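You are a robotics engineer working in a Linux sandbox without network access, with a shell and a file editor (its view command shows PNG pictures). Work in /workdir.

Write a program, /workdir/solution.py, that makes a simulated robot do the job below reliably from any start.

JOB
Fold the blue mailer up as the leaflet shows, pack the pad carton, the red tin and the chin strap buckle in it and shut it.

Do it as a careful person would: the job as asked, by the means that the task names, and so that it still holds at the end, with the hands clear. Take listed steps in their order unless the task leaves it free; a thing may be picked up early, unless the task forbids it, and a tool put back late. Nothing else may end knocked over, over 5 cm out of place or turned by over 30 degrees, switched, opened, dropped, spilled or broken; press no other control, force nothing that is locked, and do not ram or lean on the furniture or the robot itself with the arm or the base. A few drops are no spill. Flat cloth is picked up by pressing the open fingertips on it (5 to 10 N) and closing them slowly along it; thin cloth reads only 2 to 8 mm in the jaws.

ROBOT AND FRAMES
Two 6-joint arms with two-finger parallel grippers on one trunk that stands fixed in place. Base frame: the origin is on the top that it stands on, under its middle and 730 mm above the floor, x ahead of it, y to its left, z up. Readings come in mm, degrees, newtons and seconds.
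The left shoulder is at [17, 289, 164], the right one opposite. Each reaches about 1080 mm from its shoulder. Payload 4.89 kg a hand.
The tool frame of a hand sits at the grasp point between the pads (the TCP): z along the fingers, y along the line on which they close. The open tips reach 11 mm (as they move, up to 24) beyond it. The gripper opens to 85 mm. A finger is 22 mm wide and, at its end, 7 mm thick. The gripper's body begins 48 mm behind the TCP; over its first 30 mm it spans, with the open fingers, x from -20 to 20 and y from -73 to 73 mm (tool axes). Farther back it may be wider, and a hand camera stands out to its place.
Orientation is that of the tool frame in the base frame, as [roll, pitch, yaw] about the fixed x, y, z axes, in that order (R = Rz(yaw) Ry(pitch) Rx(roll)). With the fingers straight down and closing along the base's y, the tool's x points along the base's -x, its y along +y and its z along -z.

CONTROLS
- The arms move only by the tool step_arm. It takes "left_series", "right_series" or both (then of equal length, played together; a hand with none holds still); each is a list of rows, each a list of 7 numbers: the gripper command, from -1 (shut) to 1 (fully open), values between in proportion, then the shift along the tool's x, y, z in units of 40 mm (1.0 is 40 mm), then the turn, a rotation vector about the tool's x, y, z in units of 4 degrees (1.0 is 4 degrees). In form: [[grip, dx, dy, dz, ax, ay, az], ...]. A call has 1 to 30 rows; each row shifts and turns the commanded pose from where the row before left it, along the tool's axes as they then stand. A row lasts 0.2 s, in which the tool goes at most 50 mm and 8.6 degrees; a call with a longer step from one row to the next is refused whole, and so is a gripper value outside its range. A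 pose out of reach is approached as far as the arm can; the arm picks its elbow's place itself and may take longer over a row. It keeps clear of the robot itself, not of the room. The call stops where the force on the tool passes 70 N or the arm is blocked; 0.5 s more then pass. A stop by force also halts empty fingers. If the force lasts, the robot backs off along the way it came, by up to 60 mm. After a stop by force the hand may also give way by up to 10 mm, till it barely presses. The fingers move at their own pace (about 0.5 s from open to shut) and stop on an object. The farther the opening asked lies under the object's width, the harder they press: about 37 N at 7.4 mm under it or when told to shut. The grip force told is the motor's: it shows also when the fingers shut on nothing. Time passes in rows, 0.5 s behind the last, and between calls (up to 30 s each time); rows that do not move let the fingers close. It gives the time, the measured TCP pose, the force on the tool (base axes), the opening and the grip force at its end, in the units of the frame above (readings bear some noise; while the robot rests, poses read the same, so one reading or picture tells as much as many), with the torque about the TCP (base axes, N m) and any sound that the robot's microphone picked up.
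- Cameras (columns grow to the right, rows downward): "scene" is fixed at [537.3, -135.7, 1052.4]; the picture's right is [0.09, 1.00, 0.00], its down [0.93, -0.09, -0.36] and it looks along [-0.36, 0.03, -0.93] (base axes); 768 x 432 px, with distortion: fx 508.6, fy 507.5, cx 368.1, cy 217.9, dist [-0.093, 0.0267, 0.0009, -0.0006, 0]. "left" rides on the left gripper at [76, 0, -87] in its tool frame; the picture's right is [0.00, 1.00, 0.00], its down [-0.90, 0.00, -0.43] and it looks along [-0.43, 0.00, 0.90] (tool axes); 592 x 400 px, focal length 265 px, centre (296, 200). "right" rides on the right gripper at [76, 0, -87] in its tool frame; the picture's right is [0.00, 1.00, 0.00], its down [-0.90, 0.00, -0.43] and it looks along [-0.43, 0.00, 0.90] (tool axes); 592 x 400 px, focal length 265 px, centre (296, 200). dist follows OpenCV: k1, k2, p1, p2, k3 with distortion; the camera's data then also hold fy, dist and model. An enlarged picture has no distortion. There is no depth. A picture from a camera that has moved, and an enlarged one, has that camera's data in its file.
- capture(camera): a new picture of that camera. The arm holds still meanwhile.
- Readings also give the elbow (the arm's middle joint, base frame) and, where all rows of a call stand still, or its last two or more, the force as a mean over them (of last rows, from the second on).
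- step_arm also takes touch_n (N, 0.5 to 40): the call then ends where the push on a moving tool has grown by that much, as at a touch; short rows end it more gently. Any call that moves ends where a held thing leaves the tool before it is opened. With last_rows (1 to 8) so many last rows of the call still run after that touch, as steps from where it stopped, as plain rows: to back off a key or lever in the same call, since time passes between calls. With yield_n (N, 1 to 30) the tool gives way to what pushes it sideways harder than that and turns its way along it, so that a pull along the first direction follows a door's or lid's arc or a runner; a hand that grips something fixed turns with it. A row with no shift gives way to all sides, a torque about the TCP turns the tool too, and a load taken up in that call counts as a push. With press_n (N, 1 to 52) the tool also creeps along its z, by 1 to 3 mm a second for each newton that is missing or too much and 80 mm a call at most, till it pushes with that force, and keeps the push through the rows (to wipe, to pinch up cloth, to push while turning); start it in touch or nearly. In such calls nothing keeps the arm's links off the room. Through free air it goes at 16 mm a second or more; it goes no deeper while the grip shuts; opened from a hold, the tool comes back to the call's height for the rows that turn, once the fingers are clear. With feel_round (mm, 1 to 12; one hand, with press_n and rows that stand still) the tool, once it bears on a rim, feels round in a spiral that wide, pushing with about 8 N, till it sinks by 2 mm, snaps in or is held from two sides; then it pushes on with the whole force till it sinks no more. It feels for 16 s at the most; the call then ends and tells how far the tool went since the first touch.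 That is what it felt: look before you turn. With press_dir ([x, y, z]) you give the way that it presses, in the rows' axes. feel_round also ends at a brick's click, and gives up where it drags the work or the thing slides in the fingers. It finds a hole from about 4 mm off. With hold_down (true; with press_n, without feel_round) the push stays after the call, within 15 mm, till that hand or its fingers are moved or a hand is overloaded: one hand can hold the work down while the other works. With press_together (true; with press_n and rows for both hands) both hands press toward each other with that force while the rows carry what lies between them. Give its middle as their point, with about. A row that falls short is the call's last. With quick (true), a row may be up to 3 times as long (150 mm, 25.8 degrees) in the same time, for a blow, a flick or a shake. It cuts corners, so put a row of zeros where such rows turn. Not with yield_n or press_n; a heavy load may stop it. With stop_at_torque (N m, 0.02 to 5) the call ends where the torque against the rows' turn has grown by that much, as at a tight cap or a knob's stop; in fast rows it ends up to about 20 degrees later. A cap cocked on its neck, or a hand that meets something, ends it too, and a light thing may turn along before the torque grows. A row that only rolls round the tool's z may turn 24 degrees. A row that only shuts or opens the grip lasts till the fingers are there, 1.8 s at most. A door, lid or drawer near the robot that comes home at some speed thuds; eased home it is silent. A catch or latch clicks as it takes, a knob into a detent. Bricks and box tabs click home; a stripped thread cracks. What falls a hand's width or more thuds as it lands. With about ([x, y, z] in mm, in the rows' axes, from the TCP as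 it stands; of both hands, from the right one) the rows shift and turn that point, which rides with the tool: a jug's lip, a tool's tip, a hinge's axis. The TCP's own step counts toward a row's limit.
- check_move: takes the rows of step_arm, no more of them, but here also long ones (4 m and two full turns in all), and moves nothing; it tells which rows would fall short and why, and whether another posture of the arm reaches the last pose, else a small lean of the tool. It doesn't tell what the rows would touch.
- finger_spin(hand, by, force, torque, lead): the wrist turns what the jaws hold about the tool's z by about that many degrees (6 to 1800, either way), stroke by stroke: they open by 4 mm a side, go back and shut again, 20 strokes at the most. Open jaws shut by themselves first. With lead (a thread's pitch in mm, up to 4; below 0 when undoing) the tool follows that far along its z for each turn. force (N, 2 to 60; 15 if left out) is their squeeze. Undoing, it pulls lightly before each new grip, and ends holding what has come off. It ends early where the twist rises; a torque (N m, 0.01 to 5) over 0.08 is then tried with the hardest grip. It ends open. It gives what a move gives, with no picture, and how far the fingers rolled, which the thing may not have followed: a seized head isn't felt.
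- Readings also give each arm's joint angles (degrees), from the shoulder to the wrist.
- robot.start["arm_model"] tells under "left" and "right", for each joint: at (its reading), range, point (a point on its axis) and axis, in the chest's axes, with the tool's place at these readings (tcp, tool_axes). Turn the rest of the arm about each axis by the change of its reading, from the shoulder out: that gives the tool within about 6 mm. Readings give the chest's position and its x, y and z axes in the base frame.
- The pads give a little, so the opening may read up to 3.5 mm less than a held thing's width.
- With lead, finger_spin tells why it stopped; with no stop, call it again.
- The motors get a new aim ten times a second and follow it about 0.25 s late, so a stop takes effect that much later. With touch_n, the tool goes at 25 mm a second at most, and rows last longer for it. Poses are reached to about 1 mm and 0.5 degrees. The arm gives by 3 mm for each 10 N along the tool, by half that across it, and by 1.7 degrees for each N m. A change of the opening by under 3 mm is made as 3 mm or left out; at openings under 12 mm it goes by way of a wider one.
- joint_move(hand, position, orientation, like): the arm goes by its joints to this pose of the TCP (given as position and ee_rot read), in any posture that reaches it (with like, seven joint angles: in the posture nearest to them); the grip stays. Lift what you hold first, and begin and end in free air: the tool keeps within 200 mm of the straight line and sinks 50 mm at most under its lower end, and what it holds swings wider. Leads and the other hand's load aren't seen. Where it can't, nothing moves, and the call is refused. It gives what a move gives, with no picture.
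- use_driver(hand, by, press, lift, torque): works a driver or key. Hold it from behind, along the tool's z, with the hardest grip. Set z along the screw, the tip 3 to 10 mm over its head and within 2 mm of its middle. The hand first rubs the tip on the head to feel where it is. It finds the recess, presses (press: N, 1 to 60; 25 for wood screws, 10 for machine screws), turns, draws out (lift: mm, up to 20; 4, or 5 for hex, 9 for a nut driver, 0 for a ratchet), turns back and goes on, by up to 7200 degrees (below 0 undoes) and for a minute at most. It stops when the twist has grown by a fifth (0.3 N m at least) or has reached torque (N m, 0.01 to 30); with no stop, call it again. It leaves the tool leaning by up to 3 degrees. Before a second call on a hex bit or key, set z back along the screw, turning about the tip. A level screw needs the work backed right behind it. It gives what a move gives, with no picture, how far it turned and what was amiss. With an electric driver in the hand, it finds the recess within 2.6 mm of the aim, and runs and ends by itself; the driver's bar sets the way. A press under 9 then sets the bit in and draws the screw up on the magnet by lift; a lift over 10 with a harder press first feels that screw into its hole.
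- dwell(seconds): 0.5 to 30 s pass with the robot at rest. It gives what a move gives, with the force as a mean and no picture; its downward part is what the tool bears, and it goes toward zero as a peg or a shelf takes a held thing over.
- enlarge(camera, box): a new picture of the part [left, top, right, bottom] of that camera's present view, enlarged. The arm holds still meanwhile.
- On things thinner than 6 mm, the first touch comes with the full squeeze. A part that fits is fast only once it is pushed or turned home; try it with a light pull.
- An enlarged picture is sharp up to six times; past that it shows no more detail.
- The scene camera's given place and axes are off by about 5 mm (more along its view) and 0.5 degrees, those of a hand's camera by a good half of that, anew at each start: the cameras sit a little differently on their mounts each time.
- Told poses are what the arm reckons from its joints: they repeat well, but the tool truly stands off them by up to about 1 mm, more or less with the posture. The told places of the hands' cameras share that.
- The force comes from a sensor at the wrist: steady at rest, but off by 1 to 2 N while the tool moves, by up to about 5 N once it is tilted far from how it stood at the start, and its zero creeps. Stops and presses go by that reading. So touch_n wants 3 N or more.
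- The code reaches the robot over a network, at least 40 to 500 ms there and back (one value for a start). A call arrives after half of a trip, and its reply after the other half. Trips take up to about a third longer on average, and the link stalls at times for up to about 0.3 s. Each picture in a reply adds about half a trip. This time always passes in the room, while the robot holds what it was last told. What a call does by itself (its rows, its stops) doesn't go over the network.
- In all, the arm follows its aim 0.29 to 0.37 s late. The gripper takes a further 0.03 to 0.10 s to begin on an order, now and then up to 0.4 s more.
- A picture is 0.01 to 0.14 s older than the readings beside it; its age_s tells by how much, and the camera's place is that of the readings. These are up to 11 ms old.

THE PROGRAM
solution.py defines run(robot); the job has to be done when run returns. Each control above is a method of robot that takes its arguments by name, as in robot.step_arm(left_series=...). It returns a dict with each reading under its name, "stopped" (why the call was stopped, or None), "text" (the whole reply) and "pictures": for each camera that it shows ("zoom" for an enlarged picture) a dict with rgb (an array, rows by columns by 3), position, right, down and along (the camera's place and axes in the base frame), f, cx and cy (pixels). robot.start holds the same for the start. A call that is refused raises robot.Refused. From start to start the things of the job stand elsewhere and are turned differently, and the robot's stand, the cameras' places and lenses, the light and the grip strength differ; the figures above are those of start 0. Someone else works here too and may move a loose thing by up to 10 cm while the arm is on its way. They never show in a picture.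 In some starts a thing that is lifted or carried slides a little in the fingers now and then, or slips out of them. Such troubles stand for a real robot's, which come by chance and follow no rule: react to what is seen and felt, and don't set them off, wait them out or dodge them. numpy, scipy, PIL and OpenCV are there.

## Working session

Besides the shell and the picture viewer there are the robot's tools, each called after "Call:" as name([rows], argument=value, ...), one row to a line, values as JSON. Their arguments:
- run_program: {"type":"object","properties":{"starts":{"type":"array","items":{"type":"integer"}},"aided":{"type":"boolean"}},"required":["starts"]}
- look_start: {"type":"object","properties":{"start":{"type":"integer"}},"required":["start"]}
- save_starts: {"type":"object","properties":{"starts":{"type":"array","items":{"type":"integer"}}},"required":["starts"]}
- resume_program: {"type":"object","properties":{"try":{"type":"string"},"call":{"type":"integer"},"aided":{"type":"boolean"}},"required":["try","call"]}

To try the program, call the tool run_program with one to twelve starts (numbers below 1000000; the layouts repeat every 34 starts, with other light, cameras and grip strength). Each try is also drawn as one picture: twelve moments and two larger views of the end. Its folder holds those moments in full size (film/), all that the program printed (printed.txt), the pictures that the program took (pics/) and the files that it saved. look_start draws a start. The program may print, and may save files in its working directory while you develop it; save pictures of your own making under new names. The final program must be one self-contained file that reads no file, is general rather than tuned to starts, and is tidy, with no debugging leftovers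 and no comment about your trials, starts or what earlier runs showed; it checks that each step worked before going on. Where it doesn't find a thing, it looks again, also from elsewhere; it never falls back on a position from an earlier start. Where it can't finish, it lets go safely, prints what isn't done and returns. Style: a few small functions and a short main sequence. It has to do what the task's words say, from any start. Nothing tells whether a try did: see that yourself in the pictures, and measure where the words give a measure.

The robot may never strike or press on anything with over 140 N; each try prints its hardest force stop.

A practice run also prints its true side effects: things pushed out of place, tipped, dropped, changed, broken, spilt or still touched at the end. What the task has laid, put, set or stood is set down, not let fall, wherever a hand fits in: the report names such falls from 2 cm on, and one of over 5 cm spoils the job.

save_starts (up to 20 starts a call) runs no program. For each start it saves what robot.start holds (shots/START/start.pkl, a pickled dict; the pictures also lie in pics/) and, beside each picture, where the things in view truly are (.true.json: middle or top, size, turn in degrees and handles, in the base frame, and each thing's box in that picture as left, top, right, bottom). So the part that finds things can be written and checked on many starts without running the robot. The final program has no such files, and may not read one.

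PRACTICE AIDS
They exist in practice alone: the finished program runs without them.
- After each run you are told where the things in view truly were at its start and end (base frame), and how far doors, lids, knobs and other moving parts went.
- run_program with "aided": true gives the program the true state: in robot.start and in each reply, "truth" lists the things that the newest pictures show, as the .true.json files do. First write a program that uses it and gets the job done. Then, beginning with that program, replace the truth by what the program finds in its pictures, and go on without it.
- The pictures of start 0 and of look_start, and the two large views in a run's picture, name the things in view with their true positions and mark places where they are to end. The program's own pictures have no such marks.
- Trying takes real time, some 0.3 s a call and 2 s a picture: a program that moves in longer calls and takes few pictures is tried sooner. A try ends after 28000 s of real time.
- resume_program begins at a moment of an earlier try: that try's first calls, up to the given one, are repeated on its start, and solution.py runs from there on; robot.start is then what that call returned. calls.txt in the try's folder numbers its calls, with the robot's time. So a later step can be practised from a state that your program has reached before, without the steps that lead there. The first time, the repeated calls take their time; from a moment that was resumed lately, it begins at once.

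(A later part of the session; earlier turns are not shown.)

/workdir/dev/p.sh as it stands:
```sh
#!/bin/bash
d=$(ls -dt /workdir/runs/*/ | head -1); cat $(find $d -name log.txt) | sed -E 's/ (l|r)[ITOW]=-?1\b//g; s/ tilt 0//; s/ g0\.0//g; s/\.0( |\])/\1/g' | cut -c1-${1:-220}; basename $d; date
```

Call:
resume_program(try="018_start0", call=12, aided=true)

```text
start 0: the program crashed; ended at 33 s after 6 calls; force stops 1, the hardest at 70 N; side effects: spares box is still touched; spares box front is still touched; picture: runs/019_start0/film.png
truly, at the start (base frame, mm): blue mailer middle [175.0, -87.0, 2.0], turned 60.0 degrees; pad carton middle [214.0, -429.0, 9.0], turned 128.0 degrees; blue mailer inside top [171.0, -85.0, 3.0], turned 60.0 degrees; red tin middle [255.0, 253.0, 9.0], turned 139.0 degrees; chin strap buckle middle [161.0, 295.0, 8.0], turned -29.0 degrees; vice screw bar middle [380.0, 428.0, 216.0], turned to -0.0 degrees (shut 0.0, open 200.0); blue mailer right inner wall middle [272.0, 81.0, 2.0], turned to 0.0 degrees (shut 90.0, open 0.0); blue mailer right front ear middle [307.0, -31.0, 2.0], turned to -0.0 degrees (shut 90.0, open 0.0); blue mailer right wall top middle [255.0, 51.0, 2.0], turned to 0.0 degrees (shut 90.0, open 0.0); vice jaw middle [380.0, 502.0, 240.0], slid to -0.0 (shut 0.0, open 80.0); blue mailer right outer wall middle [237.0, 21.0, 2.0], turned to -0.0 degrees (shut 90.0, open 0.0)
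truly, at the end (base frame, mm): blue mailer middle [168.0, -86.0, 2.0], turned 56.0 degrees; pad carton middle [214.0, -429.0, 9.0], turned 128.0 degrees; blue mailer inside top [165.0, -83.0, 3.0], turned 56.0 degrees; red tin middle [255.0, 253.0, 9.0], turned 139.0 degrees; blue mailer front wall middle [196.0, -104.0, 23.0], turned to 137.7 degrees (shut 90.0, open 0.0); blue mailer right outer wall middle [238.0, 18.0, 2.0], turned to 0.4 degrees (shut 90.0, open 0.0); blue mailer right front ear middle [263.0, -11.0, 24.0], turned to -7.7 degrees (shut 90.0, open 0.0); blue mailer left front ear middle [135.0, -201.0, 24.0], turned to -7.7 degrees (shut 90.0, open 0.0); blue mailer back wall middle [95.0, -36.0, 2.0], turned to 0.0 degrees (shut 90.0, open 0.0); blue mailer right back ear middle [161.0, 58.0, 2.0], turned to 0.1 degrees (shut 90.0, open 0.0); blue mailer left outer wall middle [99.0, -189.0, 2.0], turned to 0.4 degrees (shut 90.0, open 0.0); blue mailer right wall top middle [258.0, 47.0, 2.0], turned to -0.0 degrees (shut 90.0, open 0.0); blue mailer left wall top middle [79.0, -218.0, 2.0], turned to -0.0 degrees (shut 90.0, open 0.0); blue mailer right inner wall middle [277.0, 75.0, 2.0], turned to -0.0 degrees (shut 90.0, open 0.0); blue mailer left back ear middle [32.0, -132.0, 2.0], turned to 0.0 degrees (shut 90.0, open 0.0); blue mailer right lid wing middle [82.0, 99.0, 2.0], turned to 0.1 degrees (shut 90.0, open 0.0)
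truly, parts that move: vice screw bar turns from 0 (shut) to 200 (open) degrees: -0 at the start, -0 to -0 on the way, -0 at the end; blue mailer right inner wall turns from 90 (shut) to 0 (open) degrees: 0 at the start, 0 to 0 on the way, -0 at the end; blue mailer right front ear turns from 90 (shut) to 0 (open) degrees: -0 at the start, -9.3 to -0 on the way, -7.7 at the end; blue mailer right wall top turns from 90 (shut) to 0 (open) degrees: 0 at the start, 0 to 0 on the way, -0 at the end; vice jaw slides from 0 (shut) to 80 (open) mm: -0 at the start, -0 to -0 on the way, -0 at the end; blue mailer right outer wall turns from 90 (shut) to 0 (open) degrees: -0 at the start, -0 to 0.4 on the way, 0.4 at the end; blue mailer back wall turns from 90 (shut) to 0 (open) degrees: -0 at the start, -0 to -0 on the way, 0 at the end; blue mailer right back ear turns from 90 (shut) to 0 (open) degrees: 0 at the start, 0 to 0.1 on the way, 0.1 at the end
Traceback (most recent call last):
  File "solution.py", line 402, in run
    arms.go(hand,at(a),at(a),at(a)); show(arms,box,str(a),'r')
    ~~~~~~~^^^^^^^^^^^^^^^^^^^^^^^^
  File "solution.py", line 142, in go
    return self.move({hand: way}, **options)
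           ~~~~~~~~~^^^^^^^^^^^^^^^^^^^^^^^^
  File "solution.py", line 138, in move
    raise Failed(stopped)
<run_path>.Failed: stopped in row 3 (left hand): the force on the tool passed its limit at 70 N (the readings are from after the stop); the commanded pose is now the measured one
```

```bash
cd /workdir; dev/p.sh
```

```text
#3 133 t=29 r[-40 -34.4 32.6] F[0.4 -4.4 -1.3] | M[174 -87 2] 59 F=131
#4 138 t=30 r[-40.1 -31.7 30.1] F[0.3 -2.5 2.5] | M[174 -87 2] 59 F=136 lFE=-2 rFE=-2
#5 143 t=32 r[-39.7 -27.8 29] F[0.5 -7.9 2.1] | M[174 -87 2] 59 F=140 lFE=-9 rFE=-9
  STOP 6 stopped in row 3 (left hand): the force on the tool passed its limit at 70 N (the readings are from after the stop); the commanded pose is n
019_start0
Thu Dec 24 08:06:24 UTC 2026
```

```bash
cd /workdir; ls; ls dev; cat dev/base.py
```

```text
__pycache__
dev
pics
runs
shots
solution.py
start0
tmp
b.sh
base.py
dbg.py
dry.py
e5.py
e6.py
e7.py
fold.py
kin.py
old
p.sh
tile.py
import re

import numpy as np
import cv2
from scipy.spatial.transform import Rotation

A = np.array
X, Y, Z = np.eye(3)
HANDS = ('left', 'right')
DOWN = np.diag([-1., 1., -1.])


class Failed(Exception):
    """A step did not work."""


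def unit(v):
    return A(v, float) / np.linalg.norm(v)


def rot(axis, deg):
    return Rotation.from_rotvec(unit(axis) * np.radians(deg)).as_matrix()


def cos(deg):
    return np.cos(np.radians(deg))


def sin(deg):
    return np.sin(np.radians(deg))


def tool(z, x):
    """Tool axes with the fingers along z and the camera towards x."""
    z = unit(z)
    x = unit(x - z * np.dot(x, z))
    return np.column_stack([x, np.cross(z, x), z])


def lean(towards, deg, camera):
    """Fingers down, camera as given, then the hand tilted to one side."""
    return rot(np.cross(Z, towards), deg) @ tool(-Z, camera)


def tip_length(gap):
    """How far the fingertips reach beyond the TCP at this opening."""
    return np.sqrt(57.5 ** 2 - (gap / 2 - 5.7) ** 2) - 33


def other(hand):
    return HANDS[hand == 'left']


def split(hand, R):
    """Tilt vector and spin of the tool, the spin within the wrist's range."""
    axis = np.cross(-Z, R[:, 2])
    tilt = axis / max(np.linalg.norm(axis), 1e-9) * np.arccos(np.clip(-R[2, 2], -1, 1))
    x = Rotation.from_rotvec(-tilt).apply(R[:, 0])
    middle = np.radians(-40 if hand == 'left' else 40)
    spin = (np.arctan2(-x[1], -x[0]) - middle + np.pi) % (2 * np.pi) - np.pi + middle
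    return A([tilt[0], tilt[1], spin])


def join(angles):
    return (Rotation.from_rotvec([*angles[:2], 0]) * Rotation.from_rotvec([0, 0, angles[2]])).as_matrix() @ DOWN


class Arms:
    """Moves the hands along waypoints (fingertip position, axes, opening)."""

    def __init__(self, robot):
        self.robot = robot
        self.now = robot.start
        self.gap = {h: float(np.clip(self.now[h + '_finger_gap'], 0, 85)) for h in HANDS}
        self.aim = {h: self.tcp(h) for h in HANDS}
        self.pressed = set()

    def tcp(self, hand):
        R = Rotation.from_euler('xyz', self.now[hand + '_ee_rot'], degrees=True).as_matrix()
        return A(self.now[hand + '_position'], float), R

    def tip(self, hand):
        p, R = self.tcp(hand)
        return p + R[:, 2] * tip_length(self.now[hand + '_finger_gap'])

    def force(self, hand):
        return A(self.now[hand + '_contact_force'], float)

    def here(self, hand, shift=(0, 0, 0), gap=None):
        """The waypoint last aimed at, shifted or with another opening."""
        p, R = self.aim[hand]
        return p + R[:, 2] * tip_length(self.gap[hand]) + shift, R, self.gap[hand] if gap is None else gap

    def path(self, hand, way, mm, deg):
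        """The waypoints cut into steps, as TCP poses with their openings."""
        p, R = self.aim[hand]
        steps = []
        for tip, R1, gap in way:
            tip0, a0, a1 = p + R[:, 2] * tip_length(gap), split(hand, R), split(hand, R1)
            turn = np.degrees(np.linalg.norm(a1 - a0))
            n = int(max(np.linalg.norm(tip - tip0) / mm, turn / deg) - 1e-3) + 1
            for t in np.arange(1, n + 1) / n:
                R = join(a0 + (a1 - a0) * t)
                p = tip0 + (tip - tip0) * t - R[:, 2] * tip_length(gap)
                steps.append((p, R, gap))
        return steps

    def rows(self, hand, steps):
        rows = []
        for q, Q, gap in steps:
            p, R = self.aim[hand]
            turn = Rotation.from_matrix(R.T @ Q).as_rotvec(degrees=True)
            rows.append([float(v) for v in (gap / 42.5 - 1, *R.T @ (q - p) / 40, *turn / 4)])
            self.aim[hand], self.gap[hand] = (q, Q), gap
        return rows

    def sync(self, *hands):
        self.aim.update({h: self.tcp(h) for h in hands})

    def move(self, ways, mm=45, deg=7.5, **options):
        """Plays the ways of one or both hands; a stop that was not asked for fails."""
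        paths = {h: self.path(h, way, mm, deg) for h, way in ways.items()}
        n = max(map(len, paths.values()))
        for i in range(0, n, 30):
            series = {h + '_series': self.rows(h, (path + path[-1:] * n)[i:min(i + 30, n)]) for h, path in paths.items()}
            self.now = self.robot.step_arm(**series, **options)
            stopped = self.now['stopped'] or ('out of reach' in self.now['text'] and 'a pose is out of reach')
            if stopped or 'press_n' in options:
                self.sync(*ways)
            if stopped and 'left the tool' in stopped:
                row = i + int(re.search(r'row (\d+)', stopped).group(1)) - 1
                rest = {h: [(p + R[:, 2] * tip_length(gap), R, gap) for p, R, gap in path[row:] or path[-1:]]
                        for h, path in paths.items()}
                return self.move(rest, mm, deg, **options)
            if stopped and 'as was asked' in stopped:
                return True
            if stopped:
                raise Failed(stopped)
        return False

    def go(self, hand, *way, **options):
        return self.move({hand: way}, **options)

    def press(self, hand, direction, newtons, *way, **options):
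        along = self.aim[hand][1].T @ unit(direction)
        self.pressed.add(hand)
        return self.go(hand, *way, press_n=newtons, press_dir=along.tolist(), **options)

    def wait(self, seconds):
        self.now = self.robot.dwell(seconds=seconds)
```

```bash
cd /workdir; cat dev/fold.py; cat dev/dbg.py; cat dev/e6.py; cat dev/e7.py; cat dev/b.sh dev/p.sh
```

```text
class Box:
    """The mailer's frame: x along the front wall, y towards the lid."""

    def __init__(self, centre, yaw):
        self.place(centre, yaw)

    def place(self, centre, yaw):
        self.c, self.yaw, self.R = A([centre[0], centre[1], 0.]), yaw, rot(Z, yaw)

    def at(self, tip, R, gap=0):
        return self.c + self.R @ A(tip, float), self.R @ R, gap

    def hand(self, side):
        return HANDS[int(side * self.R[1, 0] < 0)]


def wall(end, angle):
    """Foot, direction upwards and inner normal of the front (-1) or back (1) wall."""
    return A([0, end * 56.5, 1.5]), end * Y * cos(angle) + Z * sin(angle), Z * cos(angle) - end * Y * sin(angle)


def against(point, push, R):
    """The place of shut fingertips whose foremost corner or edge lies on a point."""
    return point - R[:, :2] @ (np.clip(push @ R[:, :2] * 20, -1, 1) * [11, 7.5]), R


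def above(point, height):
    return A([point[0][0], point[0][1], height]), *point[1:]


def leave(arms, hand, *shifts):
    """Takes a pressing hand off its work, into free air."""
    arms.go(hand, *[arms.here(hand, shift) for shift in shifts], mm=20)
    arms.sync(hand)
    arms.pressed.discard(hand)


def travel(arms, height, **goals):
    """Up, across and down to 15 mm short of each goal, the rest slowly."""
    for hand in arms.pressed & set(goals):
        leave(arms, hand, 30 * Z)
    ways = {h: [above(arms.here(h), max(height, arms.here(h)[0][2])), above(goal, max(height, goal[0][2])), above(goal, goal[0][2] + 15)]
            for h, goal in goals.items()}
    arms.move(ways)
    arms.sync(*goals)
    arms.move({h: [goal] for h, goal in goals.items()}, mm=6)


def hold(arms, box, hand, x, y, R, height=100, newtons=35):
    travel(arms, height, **{hand: box.at([x, y, 8], R)})
    arms.press(hand, -Z, newtons, *[arms.here(hand)] * 5, hold_down=True)


def hold_side(arms, box, side):
    hold(arms, box, box.hand(side), side * 190, 0, lean(side * X + 1.5 * Y, 24 if side > 0 else 20, side * X), newtons=45)


def stand_off(arms, box, side):
    hand = box.hand(side)
    if hand in arms.pressed:
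        leave(arms, hand, 30 * Z)
    arms.go(hand, above(arms.here(hand), 130), (A([270 if hand == 'left' else 400, 190 if hand == 'left' else -300, 170.]), DOWN, 0))


def pry(arms, box, hand, edge, out, length, top, newtons, height=100):
    """Lifts a flat panel by pushing a fingertip against its cut edge."""
    R = tool(-Z, -out)
    start = A(edge) + out * 11
    travel(arms, height, **{hand: box.at(start + out * 7 + 3 * Z, R)})
    arms.go(hand, box.at(start + out * 6 - .7 * Z, R), box.at(start + out * 2 - .7 * Z, R), mm=2)
    arms.press(hand, box.R @ -out, newtons, *[arms.here(hand)] * 4)
    show(arms,box,'edge')
    arc = lambda a: box.R @ (out * cos(a) + Z * sin(a)) * length
    for a in range(0, top, 15):
        way = [arms.here(hand, arc(b) - arc(a)) for b in range(a + 5, a + 16, 5)]
        arms.press(hand, -arc(a + 5), newtons, *way)
    show(arms,box,f'pry {a+15}')


def raise_front(arms, box, side):
    hand = box.hand(side)
    hold(arms, box, other(hand), -side * 50, 18, lean(Y - side * X, 10, -side * X), newtons=40)
    pry(arms, box, hand, [side * 40, -119, 0], -Y, 62.5, 75, 14)
    leave(arms, hand, box.R @ [0, -20, 8], box.R @ [0, -55, -5])
    R = tool(-wall(-1, 50)[1], Y)
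    def at(a):
        foot, up, inward = wall(-1, a)
        return box.at(foot + side * 40 * X + 45 * up - 1.5 * inward - 11 * R[:, 0], R)
    arms.go(hand, box.at([side * 40, -135, 20], R))
    arms.go(hand, *[at(a) for a in (40, 60, 80, 100, 115, 125, 133)], mm=15)
    arms.wait(6)
    show(arms,box,'front')
    arms.go(hand, *[at(a) for a in (110, 90, 65)], box.at([side * 40, -115, 60], R), mm=15)
    show(arms,box,'front off')


def slide(arms, box, hand, centre, to):
    side = 1 if hand == box.hand(1) else -1
    foot, up, inward = wall(-1, 78)
    grasp = lambda r, gap: box.at(foot + side * 30 * X + r * up, tool(-up, side * X), gap)
    travel(arms, 110, **{hand: grasp(85, 40)})
    arms.go(hand, grasp(30, 40), mm=20)
    arms.go(hand, grasp(30, 0), grasp(30, 0), grasp(30, 0))
    show(arms,box,'gripped')
    way = [grasp(30, 0)]
    yaws = np.linspace(box.yaw, to, 2 + int(abs(to - box.yaw) / 20))
    for yaw in yaws:
        box.place(centre, yaw)
        way.append(grasp(30, 0))
    arms.go(hand, *way, mm=25, deg=6)
    show(arms,box,'turned')
    arms.go(hand, grasp(30, 30), grasp(30, 30), grasp(30, 30), grasp(110, 30))


def raise_back(arms, box):
    hand = box.hand(1)
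    def at(angle, x, back=0):
        foot, up, inward = wall(1, angle)
        R = tool(-wall(1, min(angle - 47, 50))[1] - .55 * X, X)
        reach = np.interp(angle, [0, 50], [62, 45])
        return box.at(*against(foot + x * X + reach * up - (1.5 + back) * inward, inward, R))
    arms.go(hand, above(arms.here(hand), 130), box.at([220, 120, 130], tool(-Z, X)))
    hold(arms, box, other(hand), -50, -22, lean(-X, 15, -X))
    arms.go(hand, box.at([260, 170, -20], tool(-wall(1, -10)[1] - .55 * X, X)), at(0, 200, 45), at(0, 40, 45), at(0, 40, 15))
    show(arms,box,'under')
    arms.go(hand, *[at(a, 40 - a / 2.5) for a in range(0, 91, 15)], mm=10)
    arms.wait(2)
    show(arms,box,'back 90')
    arms.go(hand, *[at(a, 5) for a in (70, 50, 30)], at(30, -40), mm=12)
    show(arms,box,'back off')
    hold_side(arms, box, -1)
    arms.go(hand, *[at(a, -40) for a in (45, 60, 75, 90, 105, 115, 125, 133)], mm=10)
    arms.wait(6)
    show(arms,box,'back')
    arms.go(hand, *[at(a, -40) for a in (110, 90, 65)], mm=15)
    arms.go(hand, at(65, -40, 40), at(90, 220, 70))
    show(arms,box,'back off')


def fork(arms, box, hand, hinge, along, flat, point, slant, top, camera, height):
    """Takes a flap loosely between the fingers and turns it about its crease."""
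    def at(angle, gap, back=0):
        out = flat[0] * cos(angle) + flat[1] * sin(angle)
        off = np.interp(angle, *slant)
        axis = along * cos(off) + out * sin(off)
        return box.at(hinge + point[0] * out + point[1] * along + back * axis, tool(-axis, camera * out), gap)
    travel(arms, height, **{hand: at(0, 30, 45)})
    arms.go(hand, at(0, 30), mm=15)
    arms.go(hand, *[at(0, 5)] * 3)
    show(arms,box,'forked')
    arms.go(hand, *[at(a, 5) for a in np.linspace(0, top, 22)[1:]])
    arms.wait(5)
    show(arms,box,'fork top')
    rest = .66 * (top - 25)
    arms.go(hand, *[at(a, 5) for a in np.linspace(top, rest, 10)[1:]])
    arms.go(hand, *[at(rest, 20)] * 3, at(rest, 20, 50), mm=25)
    show(arms,box,'fork off')


def fold_ears(arms, box, side, ends=(-1, 1)):
    hand = box.hand(side)
    for end in ends:
        foot, up, inward = wall(end, 81)
        args = ((38, 32), ([0], [0]), 160, -1) if end < 0 else ((38, 33), ([0, 30, 85, 135], [36, 22, 22, 43]), 155, 1)
        fork(arms, box, hand, foot + side * 90 * X, up, (side * X, inward), *args, 100)


def roll_side(arms, box, side):
    hand = box.hand(side)
    hold(arms, box, other(hand), -side * 48, -8, lean(-side * X, 15, -side * X))
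    pry(arms, box, hand, [side * 225, 0, 0], side * X, 132, 90, 8)
    arms.wait(2)
    show(arms,box,'side up')
    snap(arms,box)
    leave(arms, hand, box.R @ [side * 25, 0, 8], box.R @ [side * 90, 0, 0])
    R = tool(-Z, -Y)
    at = lambda x, z, gap: box.at([side * x, 0, z], R, gap)
    arms.go(hand, at(245, 135, 45), at(245, 85, 45))
    show(arms,box,'side off')
    arms.go(hand, at(120, 85, 45), mm=15); show(arms,box,'push')
    arms.go(hand, at(76, 80, 45), mm=8); show(arms,box,'push'); snap(arms,box)
    arms.go(hand, at(76, 50, 45), mm=5); show(arms,box,'down')
    arms.go(hand, at(76, 25, 45), mm=5); show(arms,box,'down')
    for gap in (35, 25, 15, 8, 0):
        arms.go(hand, *[at(min(90, 97 - gap / 2), 25, gap)] * 3); show(arms,box,'pinch')
    snap(arms,box)
    arms.go(hand, *[at(90, 25, 30)] * 3); show(arms,box,'open')
    arms.go(hand, at(90, 100, 30), mm=20); show(arms,box,'off')

# ---------------- development helpers
import time
np.set_printoptions(suppress=True,precision=1,linewidth=200)
def log(*a):
    with open('log.txt','a') as f: print(*a,file=f)
def fm(v): return '['+' '.join(f'{x:.1f}' for x in v)+']'
def short(n):
    n=n[12:]
    for a,b in(('left ','l'),('right ','r'),('front ear','FE'),('back ear','BE'),('outer wall','O'),('wall top','T'),('inner wall','I'),('lid wing','W'),('front wall','F'),('back wall','B')): n=n.replace(a,b)
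    return n
class Spy:
    def __init__(s,robot):
        s.r=robot; s.start=robot.start; s.Refused=robot.Refused; s.T={}; s.n=0; s.note(robot.start); s.t0=time.time()
    def note(s,r):
        s.last=r.get('truth') or []
        for t in s.last: s.T[t['name']]=t
    def __getattr__(s,k):
        def f(**kw):
            r=getattr(s.r,k)(**kw); s.n+=1; s.note(r)
            if r.get('stopped') and 'as was asked' not in r['stopped']: log('  STOP',s.n,r['stopped'][:140])
            for l in r['text'].split('\n'):
                if k!='check_move' and l.split(':')[0].strip() not in r and not l.startswith('stopped') and k not in('capture','enlarge') or 'sound' in l or 'out of reach' in l: log('  NOTE',s.n,l[:200])
            return r
        return f
    def parts(s):
        o=[];m=''
        for t in s.last:
            if t['name']=='blue mailer': m=f"M{fm(t['centre'])} {t['yaw']} tilt {t['tilt']}"
            elif t['name'].startswith('blue') and 'now' in t and abs(t['now'])>.6: o.append(f"{short(t['name'])}={t['now']:.0f}")
        return m+' '+' '.join(sorted(o))
def show(arms,box,tag,hs='lr'):
    log(f"#{arms.robot.n} {tag} t={arms.now['t']:.0f}",*[f"{h[0]}{fm(box.R.T@(arms.tip(h)-box.c))} F{fm(box.R.T@arms.force(h))} g{arms.now[h+'_finger_gap']:.1f}" for h in HANDS if h[0] in hs],'|',arms.robot.parts())
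def snap(arms,box,cam='scene',P=(0,20,50),w=260):
    rb=arms.robot
    if cam=='scene':
        if not hasattr(box,'cam'): box.cam=rb.start.get('pictures',{}).get('scene') or rb.capture(camera='scene')['pictures']['scene']
        p=box.cam; d=box.c+box.R@A(P,float)-p['position']; z=d@p['along']
        u,v=p['cx']+p['f']*(d@p['right'])/z,p['cy']+p['f']*(d@p['down'])/z
        hh=w*432/768; l=int(max(0,min(768-w,u-w/2))); t=int(max(0,min(432-hh,v-hh/2)))
        rb.enlarge(camera='scene',box=[l,t,int(l+w),int(t+hh)])
    else: rb.capture(camera=cam)
    log(f'#{rb.n} snap',rb.parts())
def true_frame(arms,box):
    rb=arms.robot
    if not any(t['name']=='blue mailer' for t in rb.last): rb.capture(camera='scene')
    m=rb.T['blue mailer']; box.c=A([*m['centre'][:2],0.]); yaw=m['yaw']
    if abs((yaw-box.yaw+180)%360-180)>90: yaw+=180
    box.place(box.c,yaw)
EDGE=350
def run(robot):
    robot=Spy(robot); arms=Arms(robot); box=Box((0,0),90); true_frame(arms,box)
    raise_front(arms,box,-1)
    stand_off(arms,box,1); true_frame(arms,box)
    slide(arms,box,'right',(EDGE-80,float(__import__("os").environ.get("YY",-60))),float(__import__("os").environ.get("YAW",-72))); true_frame(arms,box)
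    raise_back(arms,box); true_frame(arms,box)
    fold_ears(arms,box,1)
    stand_off(arms,box,-1); hold_side(arms,box,1); true_frame(arms,box)
    fold_ears(arms,box,-1)
    stand_off(arms,box,-1); snap(arms,box); true_frame(arms,box)
    roll_side(arms,box,-1)
    snap(arms,box,'left');snap(arms,box,'right')
    log('real',time.time()-robot.t0)
def run(robot):
    robot=Spy(robot); arms=Arms(robot); box=Box((174,-87),59.3); hand='right'; side=-1
    arms.pressed={'left','right'}
    leave(arms, hand, box.R @ [0, -20, 8], box.R @ [0, -55, -5])
    R = tool(-wall(-1, 55)[1], Y)
    def at(a):
        foot, up, inward = wall(-1, a)
        return box.at(*against(foot + side * 40 * X + 48 * up - 1.5 * inward,inward,R))
    arms.go(hand, box.at([side * 40, -135, 20], R))
    arms.go(hand, *[at(a) for a in (40, 60, 80, 100, 115, 125, 133)], mm=15)
    show(arms,box,'133','r')
    for a in (138,143,148,153,158):
        arms.go(hand,at(a),at(a),at(a)); show(arms,box,str(a),'r')
        if arms.force(hand)[2]>18: break
    arms.wait(6); show(arms,box,'held','r'); snap(arms,box)
    arms.go(hand, *[at(a) for a in (130,110, 90, 65)], box.at([side * 40, -115, 60], R), mm=15)
    show(arms,box,'front off','r')
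#!/bin/bash
cd /workdir/dev; cat base.py fold.py dbg.py $1.py > /workdir/solution.py; python3 -m py_compile /workdir/solution.py
#!/bin/bash
d=$(ls -dt /workdir/runs/*/ | head -1); cat $(find $d -name log.txt) | sed -E 's/ (l|r)[ITOW]=-?1\b//g; s/ tilt 0//; s/ g0\.0//g; s/\.0( |\])/\1/g' | cut -c1-${1:-220}; basename $d; date
```

View /workdir/start0/pics/000_scene.png

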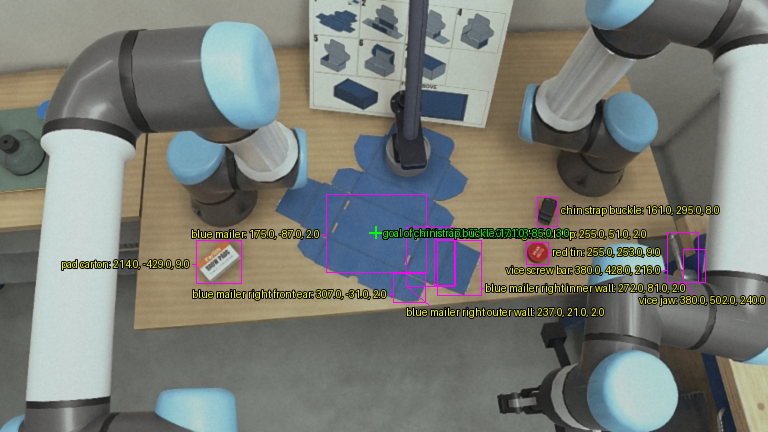

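```bash
cd /workdir; ls runs tmp pics | head -120; ls runs/018_start0 runs/018_start0/*| head -60; cat runs/018_start0/files/log.txt 2>/dev/null | sed -E 's/ (l|r)[ITOW]=-?1\b//g; s/ tilt 0//; s/ g0\.0//g; s/\.0( |\])/\1/g' | cut -c1-230
```

```text
pics:

runs:
002_start1
004_start20
004_start28
005_start28
006_start28
007_start28
008_start28
009_start28
010_start28
011_start28
012_start28
013_start0
014_start0
015_start0
016_start0
017_start0
018_start0
019_start0

tmp:
a.png
b.png
edge.py
geo.py
gl.py
k.py
log.txt
m0.png
m1.png
m2.png
mont.py
rect.py
runs/018_start0/calls.txt
runs/018_start0/film.png
runs/018_start0/log.txt
runs/018_start0/printed.txt
runs/018_start0/solution.py

runs/018_start0:
calls.txt
film
film.png
log.txt
pics
printed.txt
solution.py

runs/018_start0/film:
00_0s.png
01_17s.png
02_36s.png
03_59s.png
04_81s.png
05_101s.png
06_118s.png
07_148s.png
08_180s.png
09_215s.png
10_261s.png
11_303s.png

runs/018_start0/pics:
000_left.json
000_left.png
000_right.json
000_right.png
000_scene.json
000_scene.png
113_zoom.json
113_zoom.png
131_zoom.json
131_zoom.png
136_zoom.json
136_zoom.png
145_zoom.json
145_zoom.png
148_left.json
148_left.png
149_right.json
149_right.png
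```

```bash
cd /workdir; cat runs/018_start0/log.txt | sed -E 's/ (l|r)[ITOW]=-?1\b//g; s/ tilt 0//; s/ g0\.0//g; s/\.0( |\])/\1/g' | cut -c1-230; echo; cat runs/019_start0/log.txt | cut -c1-250
```

```text
#7 edge t=16 l[50.7 17.6 3] F[3.5 10.3 41.3] r[-39.9 -130.4 0.2] F[-3 -14.8 0.6] | M[175 -87 2] 60 
#12 pry 75 t=22 l[50.5 17.9 3] F[3.2 11.3 41.3] r[-39.9 -80.5 62.5] F[-3 -5.3 9.8] | M[174 -87 2] 59 F=77
#16 front t=36 l[50.4 17.4 3] F[2.5 9.6 41.3] r[-39.4 -35.5 28.9] F[1.6 -2.7 1] | M[174 -87 2] 59 F=131
#17 front off t=38 l[50.1 17.3 3] F[2.3 9.4 41.1] r[-39.7 -115 60.4] F[1 0.1 -1.3] | M[174 -87 2] 59 F=76
#23 gripped t=52 l[287 59.3 170.1] F[-0.6 1 0.3] r[-30.1 -63 30.1] F[0.2 -0.1 -1.2] g2.7 | M[174 -87 2] 59 F=77
#25 turned t=60 l[-237 78 170.1] F[-0.6 -1.1 0] r[-29.9 -62.7 30.3] F[-0.1 -0.5 -0.4] g2.7 | M[270 -61 2] -72 tilt 1 F=78
#31 under t=80 l[-49.9 -21.9 4.8] F[-7.3 -3 36.5] r[30.5 115.7 -25.3] F[-4.8 2 -6.5] | M[270 -62 2] -72 F=76
#33 back 90 t=88 l[-49.7 -21.8 4.8] F[-6.9 -3 35.4] r[-4.9 68.5 44.2] F[0.8 4.1 -4.9] | M[270 -62 2] -72 B=84 F=76
#34 back off t=91 l[-49.6 -21.7 4.8] F[-6.4 -2.9 35.2] r[-49.3 105.1 15.8] F[-2.3 1.9 -5.4] | M[270 -62 2] -72 B=40 F=76
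#40 back t=108 l[-189.6 0.2 3.9] F[-4.8 -8.4 43.2] r[-48.9 37 34.3] F[-0.1 3.4 0.4] | M[270 -62 2] -72 B=131 F=76
#42 back off t=112 l[-189.5 0.3 3.9] F[-5.7 -7.5 43.4] r[211.4 137.4 43.5] F[-0.8 1.3 -3] | M[270 -62 2] -72.0
#46 forked t=123 l[-190.5 0.7 3.9] F[-5 -7.3 43.4] r[127.9 -60.9 32.5] F[0.1 -0 -1.6] g6 | M[270 -62 2] -72 F=78 rFE=4
#49 fork top t=138 l[-190.3 0.8 3.9] F[-4.3 -7.2 43.1] r[55.2 -46.2 35.1] F[-1.3 6.8 -0.9] g4.8 | M[270 -62 4] -72 tilt 2 B=72 F=78 lI=3 lO=-7 lT=2 rFE=154 rO=2
#51 fork off t=144 l[-190.2 0.8 3.9] F[-4.3 -7 42.8] r[90.9 -32.4 87.8] F[-0.6 -0.5 -1.9] g20.1 | M[270 -63 2] -72 F=76 rFE=90
#55 forked t=153 l[-190.3 1.1 3.9] F[-3.7 -7 43] r[127.8 62 33.4] F[-1.1 1.2 -2.3] g6 | M[270 -63 2] -72 rBE=3 rFE=90
#58 fork top t=168 l[-190.1 1.2 3.9] F[-3.7 -6.4 42.5] r[54.1 44.4 36.6] F[-5.6 -4.6 -0.9] g3.9 | M[269 -62 8] -72 tilt 3 B=76 lI=6 lO=-13 lT=4 lid=-16 rBE=153 rFE=90 rO=3
#60 fork off t=175 l[-190.1 1.3 3.9] F[-1.8 -7.1 43.1] r[94.6 11.9 89] F[-0.2 1 -0.5] g20.1 | M[268 -63 2] -73 lid=-5 rBE=86 rFE=90
#69 forked t=195 l[-128.9 -62.1 33.1] F[-0.9 -0.5 -0.6] g6 r[190 5.3 4.8] F[-3.4 -8.2 43.4] | M[269 -63 2] -73 F=78 lFE=3 rBE=86 rFE=90
#72 fork top t=211 l[-55.3 -47.2 35] F[-0.1 6.9 0.2] g5.1 r[190.2 5.6 4.7] F[-3.3 -7.6 43.7] | M[269 -64 5] -73 tilt 2 B=66 F=78 lFE=154 lO=2 rBE=86 rFE=90 rI=3 rO=-7 rT=2
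#74 fork off t=218 l[-91.7 -32.7 87.8] F[-0.3 -0.7 -1.2] g20.1 r[190.3 5.6 4.8] F[-2.9 -7 43.3] | M[270 -63 2] -73 F=76 lFE=89 rBE=86 rFE=90
#78 forked t=226 l[-127.9 62.3 33.8] F[-0.3 -0.7 -0.3] g6 r[190.4 5.8 4.9] F[-2.9 -6.4 42.8] | M[270 -63 2] -73 lBE=2 lFE=89 rBE=86 rFE=90
#81 fork top t=241 l[-53.7 45.9 36.3] F[5.3 -5 0] g3.9 r[190.4 6.2 4.9] F[-3 -5.6 42.9] | M[270 -64 8] -73 tilt 3 B=76 F=76 lBE=154 lFE=89 lO=2 lid=-18 rBE=86 rI=6 rO=-13 rT=4
#83 fork off t=248 l[-94.4 13 89.8] F[-1.9 -0.1 -0.5] g20.1 r[190.4 6.3 4.8] F[-2.1 -5.4 42.9] | M[268 -64 2] -72 lBE=86 lFE=89 lid=-7 rBE=86 rFE=90
#85 snap M[268 -64 2] -72 B=66 F=76 lBE=86 rBE=86 rFE=90
#93 edge t=265 l[-235.2 0.7 -0.3] F[-6.2 -0.1 1.5] r[48.8 -7.8 5] F[-0.9 -7.7 36.2] | M[268 -64 2] -72 B=66 F=76 lFE=89 rBE=86 rFE=90
#99 pry 90 t=274 l[-97.3 0.2 125.5] F[-2.1 -0 -0.5] r[48.7 -7.2 5] F[-0.7 -6.6 36.2] | M[269 -64 2] -72 B=66 F=76 lFE=89 lI=7 lO=86 lT=10 rBE=86 rFE=89
#100 side up t=276 l[-97.4 0.4 125.6] F[-2.2 -0.1 -0.2] r[48.7 -7.1 5] F[-0.1 -6.5 35.8] | M[269 -64 2] -72 B=66 F=76 lFE=89 lI=7 lO=86 lT=10 rBE=86 rFE=89
#101 snap M[269 -64 2] -72 B=66 F=76 lFE=89 lI=7 lO=86 lT=10 rBE=86 rFE=89
#103 side off t=282 l[-245 -0.3 86] F[-0.3 -0.7 0.1] g45.3 r[48.7 -6.8 5] F[-0.2 -6.2 36] | M[269 -64 2] -72 B=66 F=76 lFE=89 lT=3 rBE=86 rFE=89
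#104 push t=284 l[-120.9 0.2 85.8] F[-1.9 -1 -0.5] g45.3 r[48.7 -6.8 5] F[-0.5 -5.3 35.5] | M[269 -64 2] -72 B=66 F=76 lBE=88 lFE=89 lI=14 lO=81 lT=31 rBE=86 rFE=89
#105 push t=286 l[-76.7 0.7 80.9] F[-2.3 -0.8 0.3] g45.6 r[48.8 -6.5 4.9] F[-0.7 -5.5 35.4] | M[269 -64 2] -72 B=66 F=76 lBE=104 lFE=107 lI=20 lO=94 lT=46 rBE=86 rFE=89
#106 snap M[269 -64 2] -72 B=66 F=76 lBE=104 lFE=107 lI=20 lO=94 lT=46 rBE=86 rFE=89
#107 down t=288 l[-75.2 0.7 54.3] F[1 -3.4 8.4] g46.5 r[48.8 -6.5 4.9] F[-0.4 -5.1 35.7] | M[269 -64 2] -72 B=66 F=76 lBE=106 lFE=112 lI=64 lO=95 lT=47 rBE=86 rFE=89
#108 down t=291 l[-73.5 0.9 33.8] F[4.5 -4.2 18] g51.6 r[48.7 -6.4 4.9] F[-0.6 -5 35] | M[269 -64 2] -72 B=66 F=75 lBE=89 lFE=90 lI=106 lO=89 lT=30 rBE=86 rFE=89
#109 pinch t=292 l[-73.8 1.1 34.5] F[15 -2.1 12.8] g50.4 r[48.7 -6.3 4.9] F[-1.1 -5 35.2] | M[269 -64 2] -72 B=66 F=75 lBE=89 lFE=90 lI=108 lO=89 lT=29 rBE=86 rFE=89
#110 pinch t=294 l[-76.7 1.3 39.5] F[17.3 -4.6 25.2] g44.1 r[48.6 -6.4 5] F[-2.5 -4.1 35.3] | M[269 -63 2] -72 B=66 F=75 lBE=89 lFE=90 lI=109 lO=89 lT=29 rBE=86 rFE=89
#111 pinch t=296 l[-83.2 1.1 46.4] F[3.4 -6.6 47.9] g26.1 r[48.5 -6 5] F[-3.2 -2.6 34.8] | M[269 -63 1] -72 B=66 F=75 lBE=89 lFE=90 lI=109 lO=89 lT=29 rBE=86 rFE=89
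#112 pinch t=298 l[-83.1 1.2 46.4] F[3.2 -5.7 48.9] g26.1 r[48.5 -6 5] F[-2.5 -3.1 35.3] | M[269 -63 1] -72 B=66 F=75 lBE=89 lFE=90 lI=109 lO=89 lT=29 rBE=86 rFE=89
#113 pinch t=299 l[-83.2 1.3 46.4] F[3 -5.6 48.4] g26.1 r[48.5 -6 5] F[-3 -3 34.8] | M[269 -63 1] -72 B=66 F=75 lBE=89 lFE=90 lI=109 lO=89 lT=29 rBE=86 rFE=89
#114 snap M[269 -63 1] -72 B=67 F=75 lBE=89 lFE=90 lI=109 lO=89 lT=29 rBE=86 rFE=89
#115 open t=301 l[-82.3 2.1 41.9] F[11.4 -3.3 36.5] g32.7 r[48.4 -5.8 5] F[-3 -2.8 35.1] | M[269 -62 2] -72 B=67 F=75 lBE=89 lFE=90 lI=108 lO=89 lT=29 rBE=86 rFE=89
#116 off t=303 l[-91.3 0.7 100.6] F[0 -0.9 -0.8] g29.7 r[47.5 -5.7 5] F[-5.5 -2.3 34.7] | M[269 -62 2] -72 B=67 F=75 lBE=86 lFE=90 lI=64 lO=52 lT=27 rBE=86 rFE=89
#117 snap M[269 -62 2] -72 B=67 F=75 lBE=86 lFE=90 lI=64 lO=52 lT=27 rBE=86 rFE=89
#118 snap M[269 -62 2] -72 B=67 F=75 lBE=86 lFE=90 lI=64 lO=52 lT=27 rBE=86 rFE=89
real 387.7085590362549

#3 133 t=29 r[-40.0 -34.4 32.6] F[0.4 -4.4 -1.3] g0.0 | M[174.0 -87.0 2.0] 59.0 tilt 0 F=131
#4 138 t=30 r[-40.1 -31.7 30.1] F[0.3 -2.5 2.5] g0.0 | M[174.0 -87.0 2.0] 59.0 tilt 0 F=136 lFE=-2 rFE=-2
#5 143 t=32 r[-39.7 -27.8 29.0] F[0.5 -7.9 2.1] g0.0 | M[174.0 -87.0 2.0] 59.0 tilt 0 F=140 lFE=-9 rFE=-9
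  STOP 6 stopped in row 3 (left hand): the force on the tool passed its limit at 70 N (the readings are from after the stop); the commanded pose is n
```

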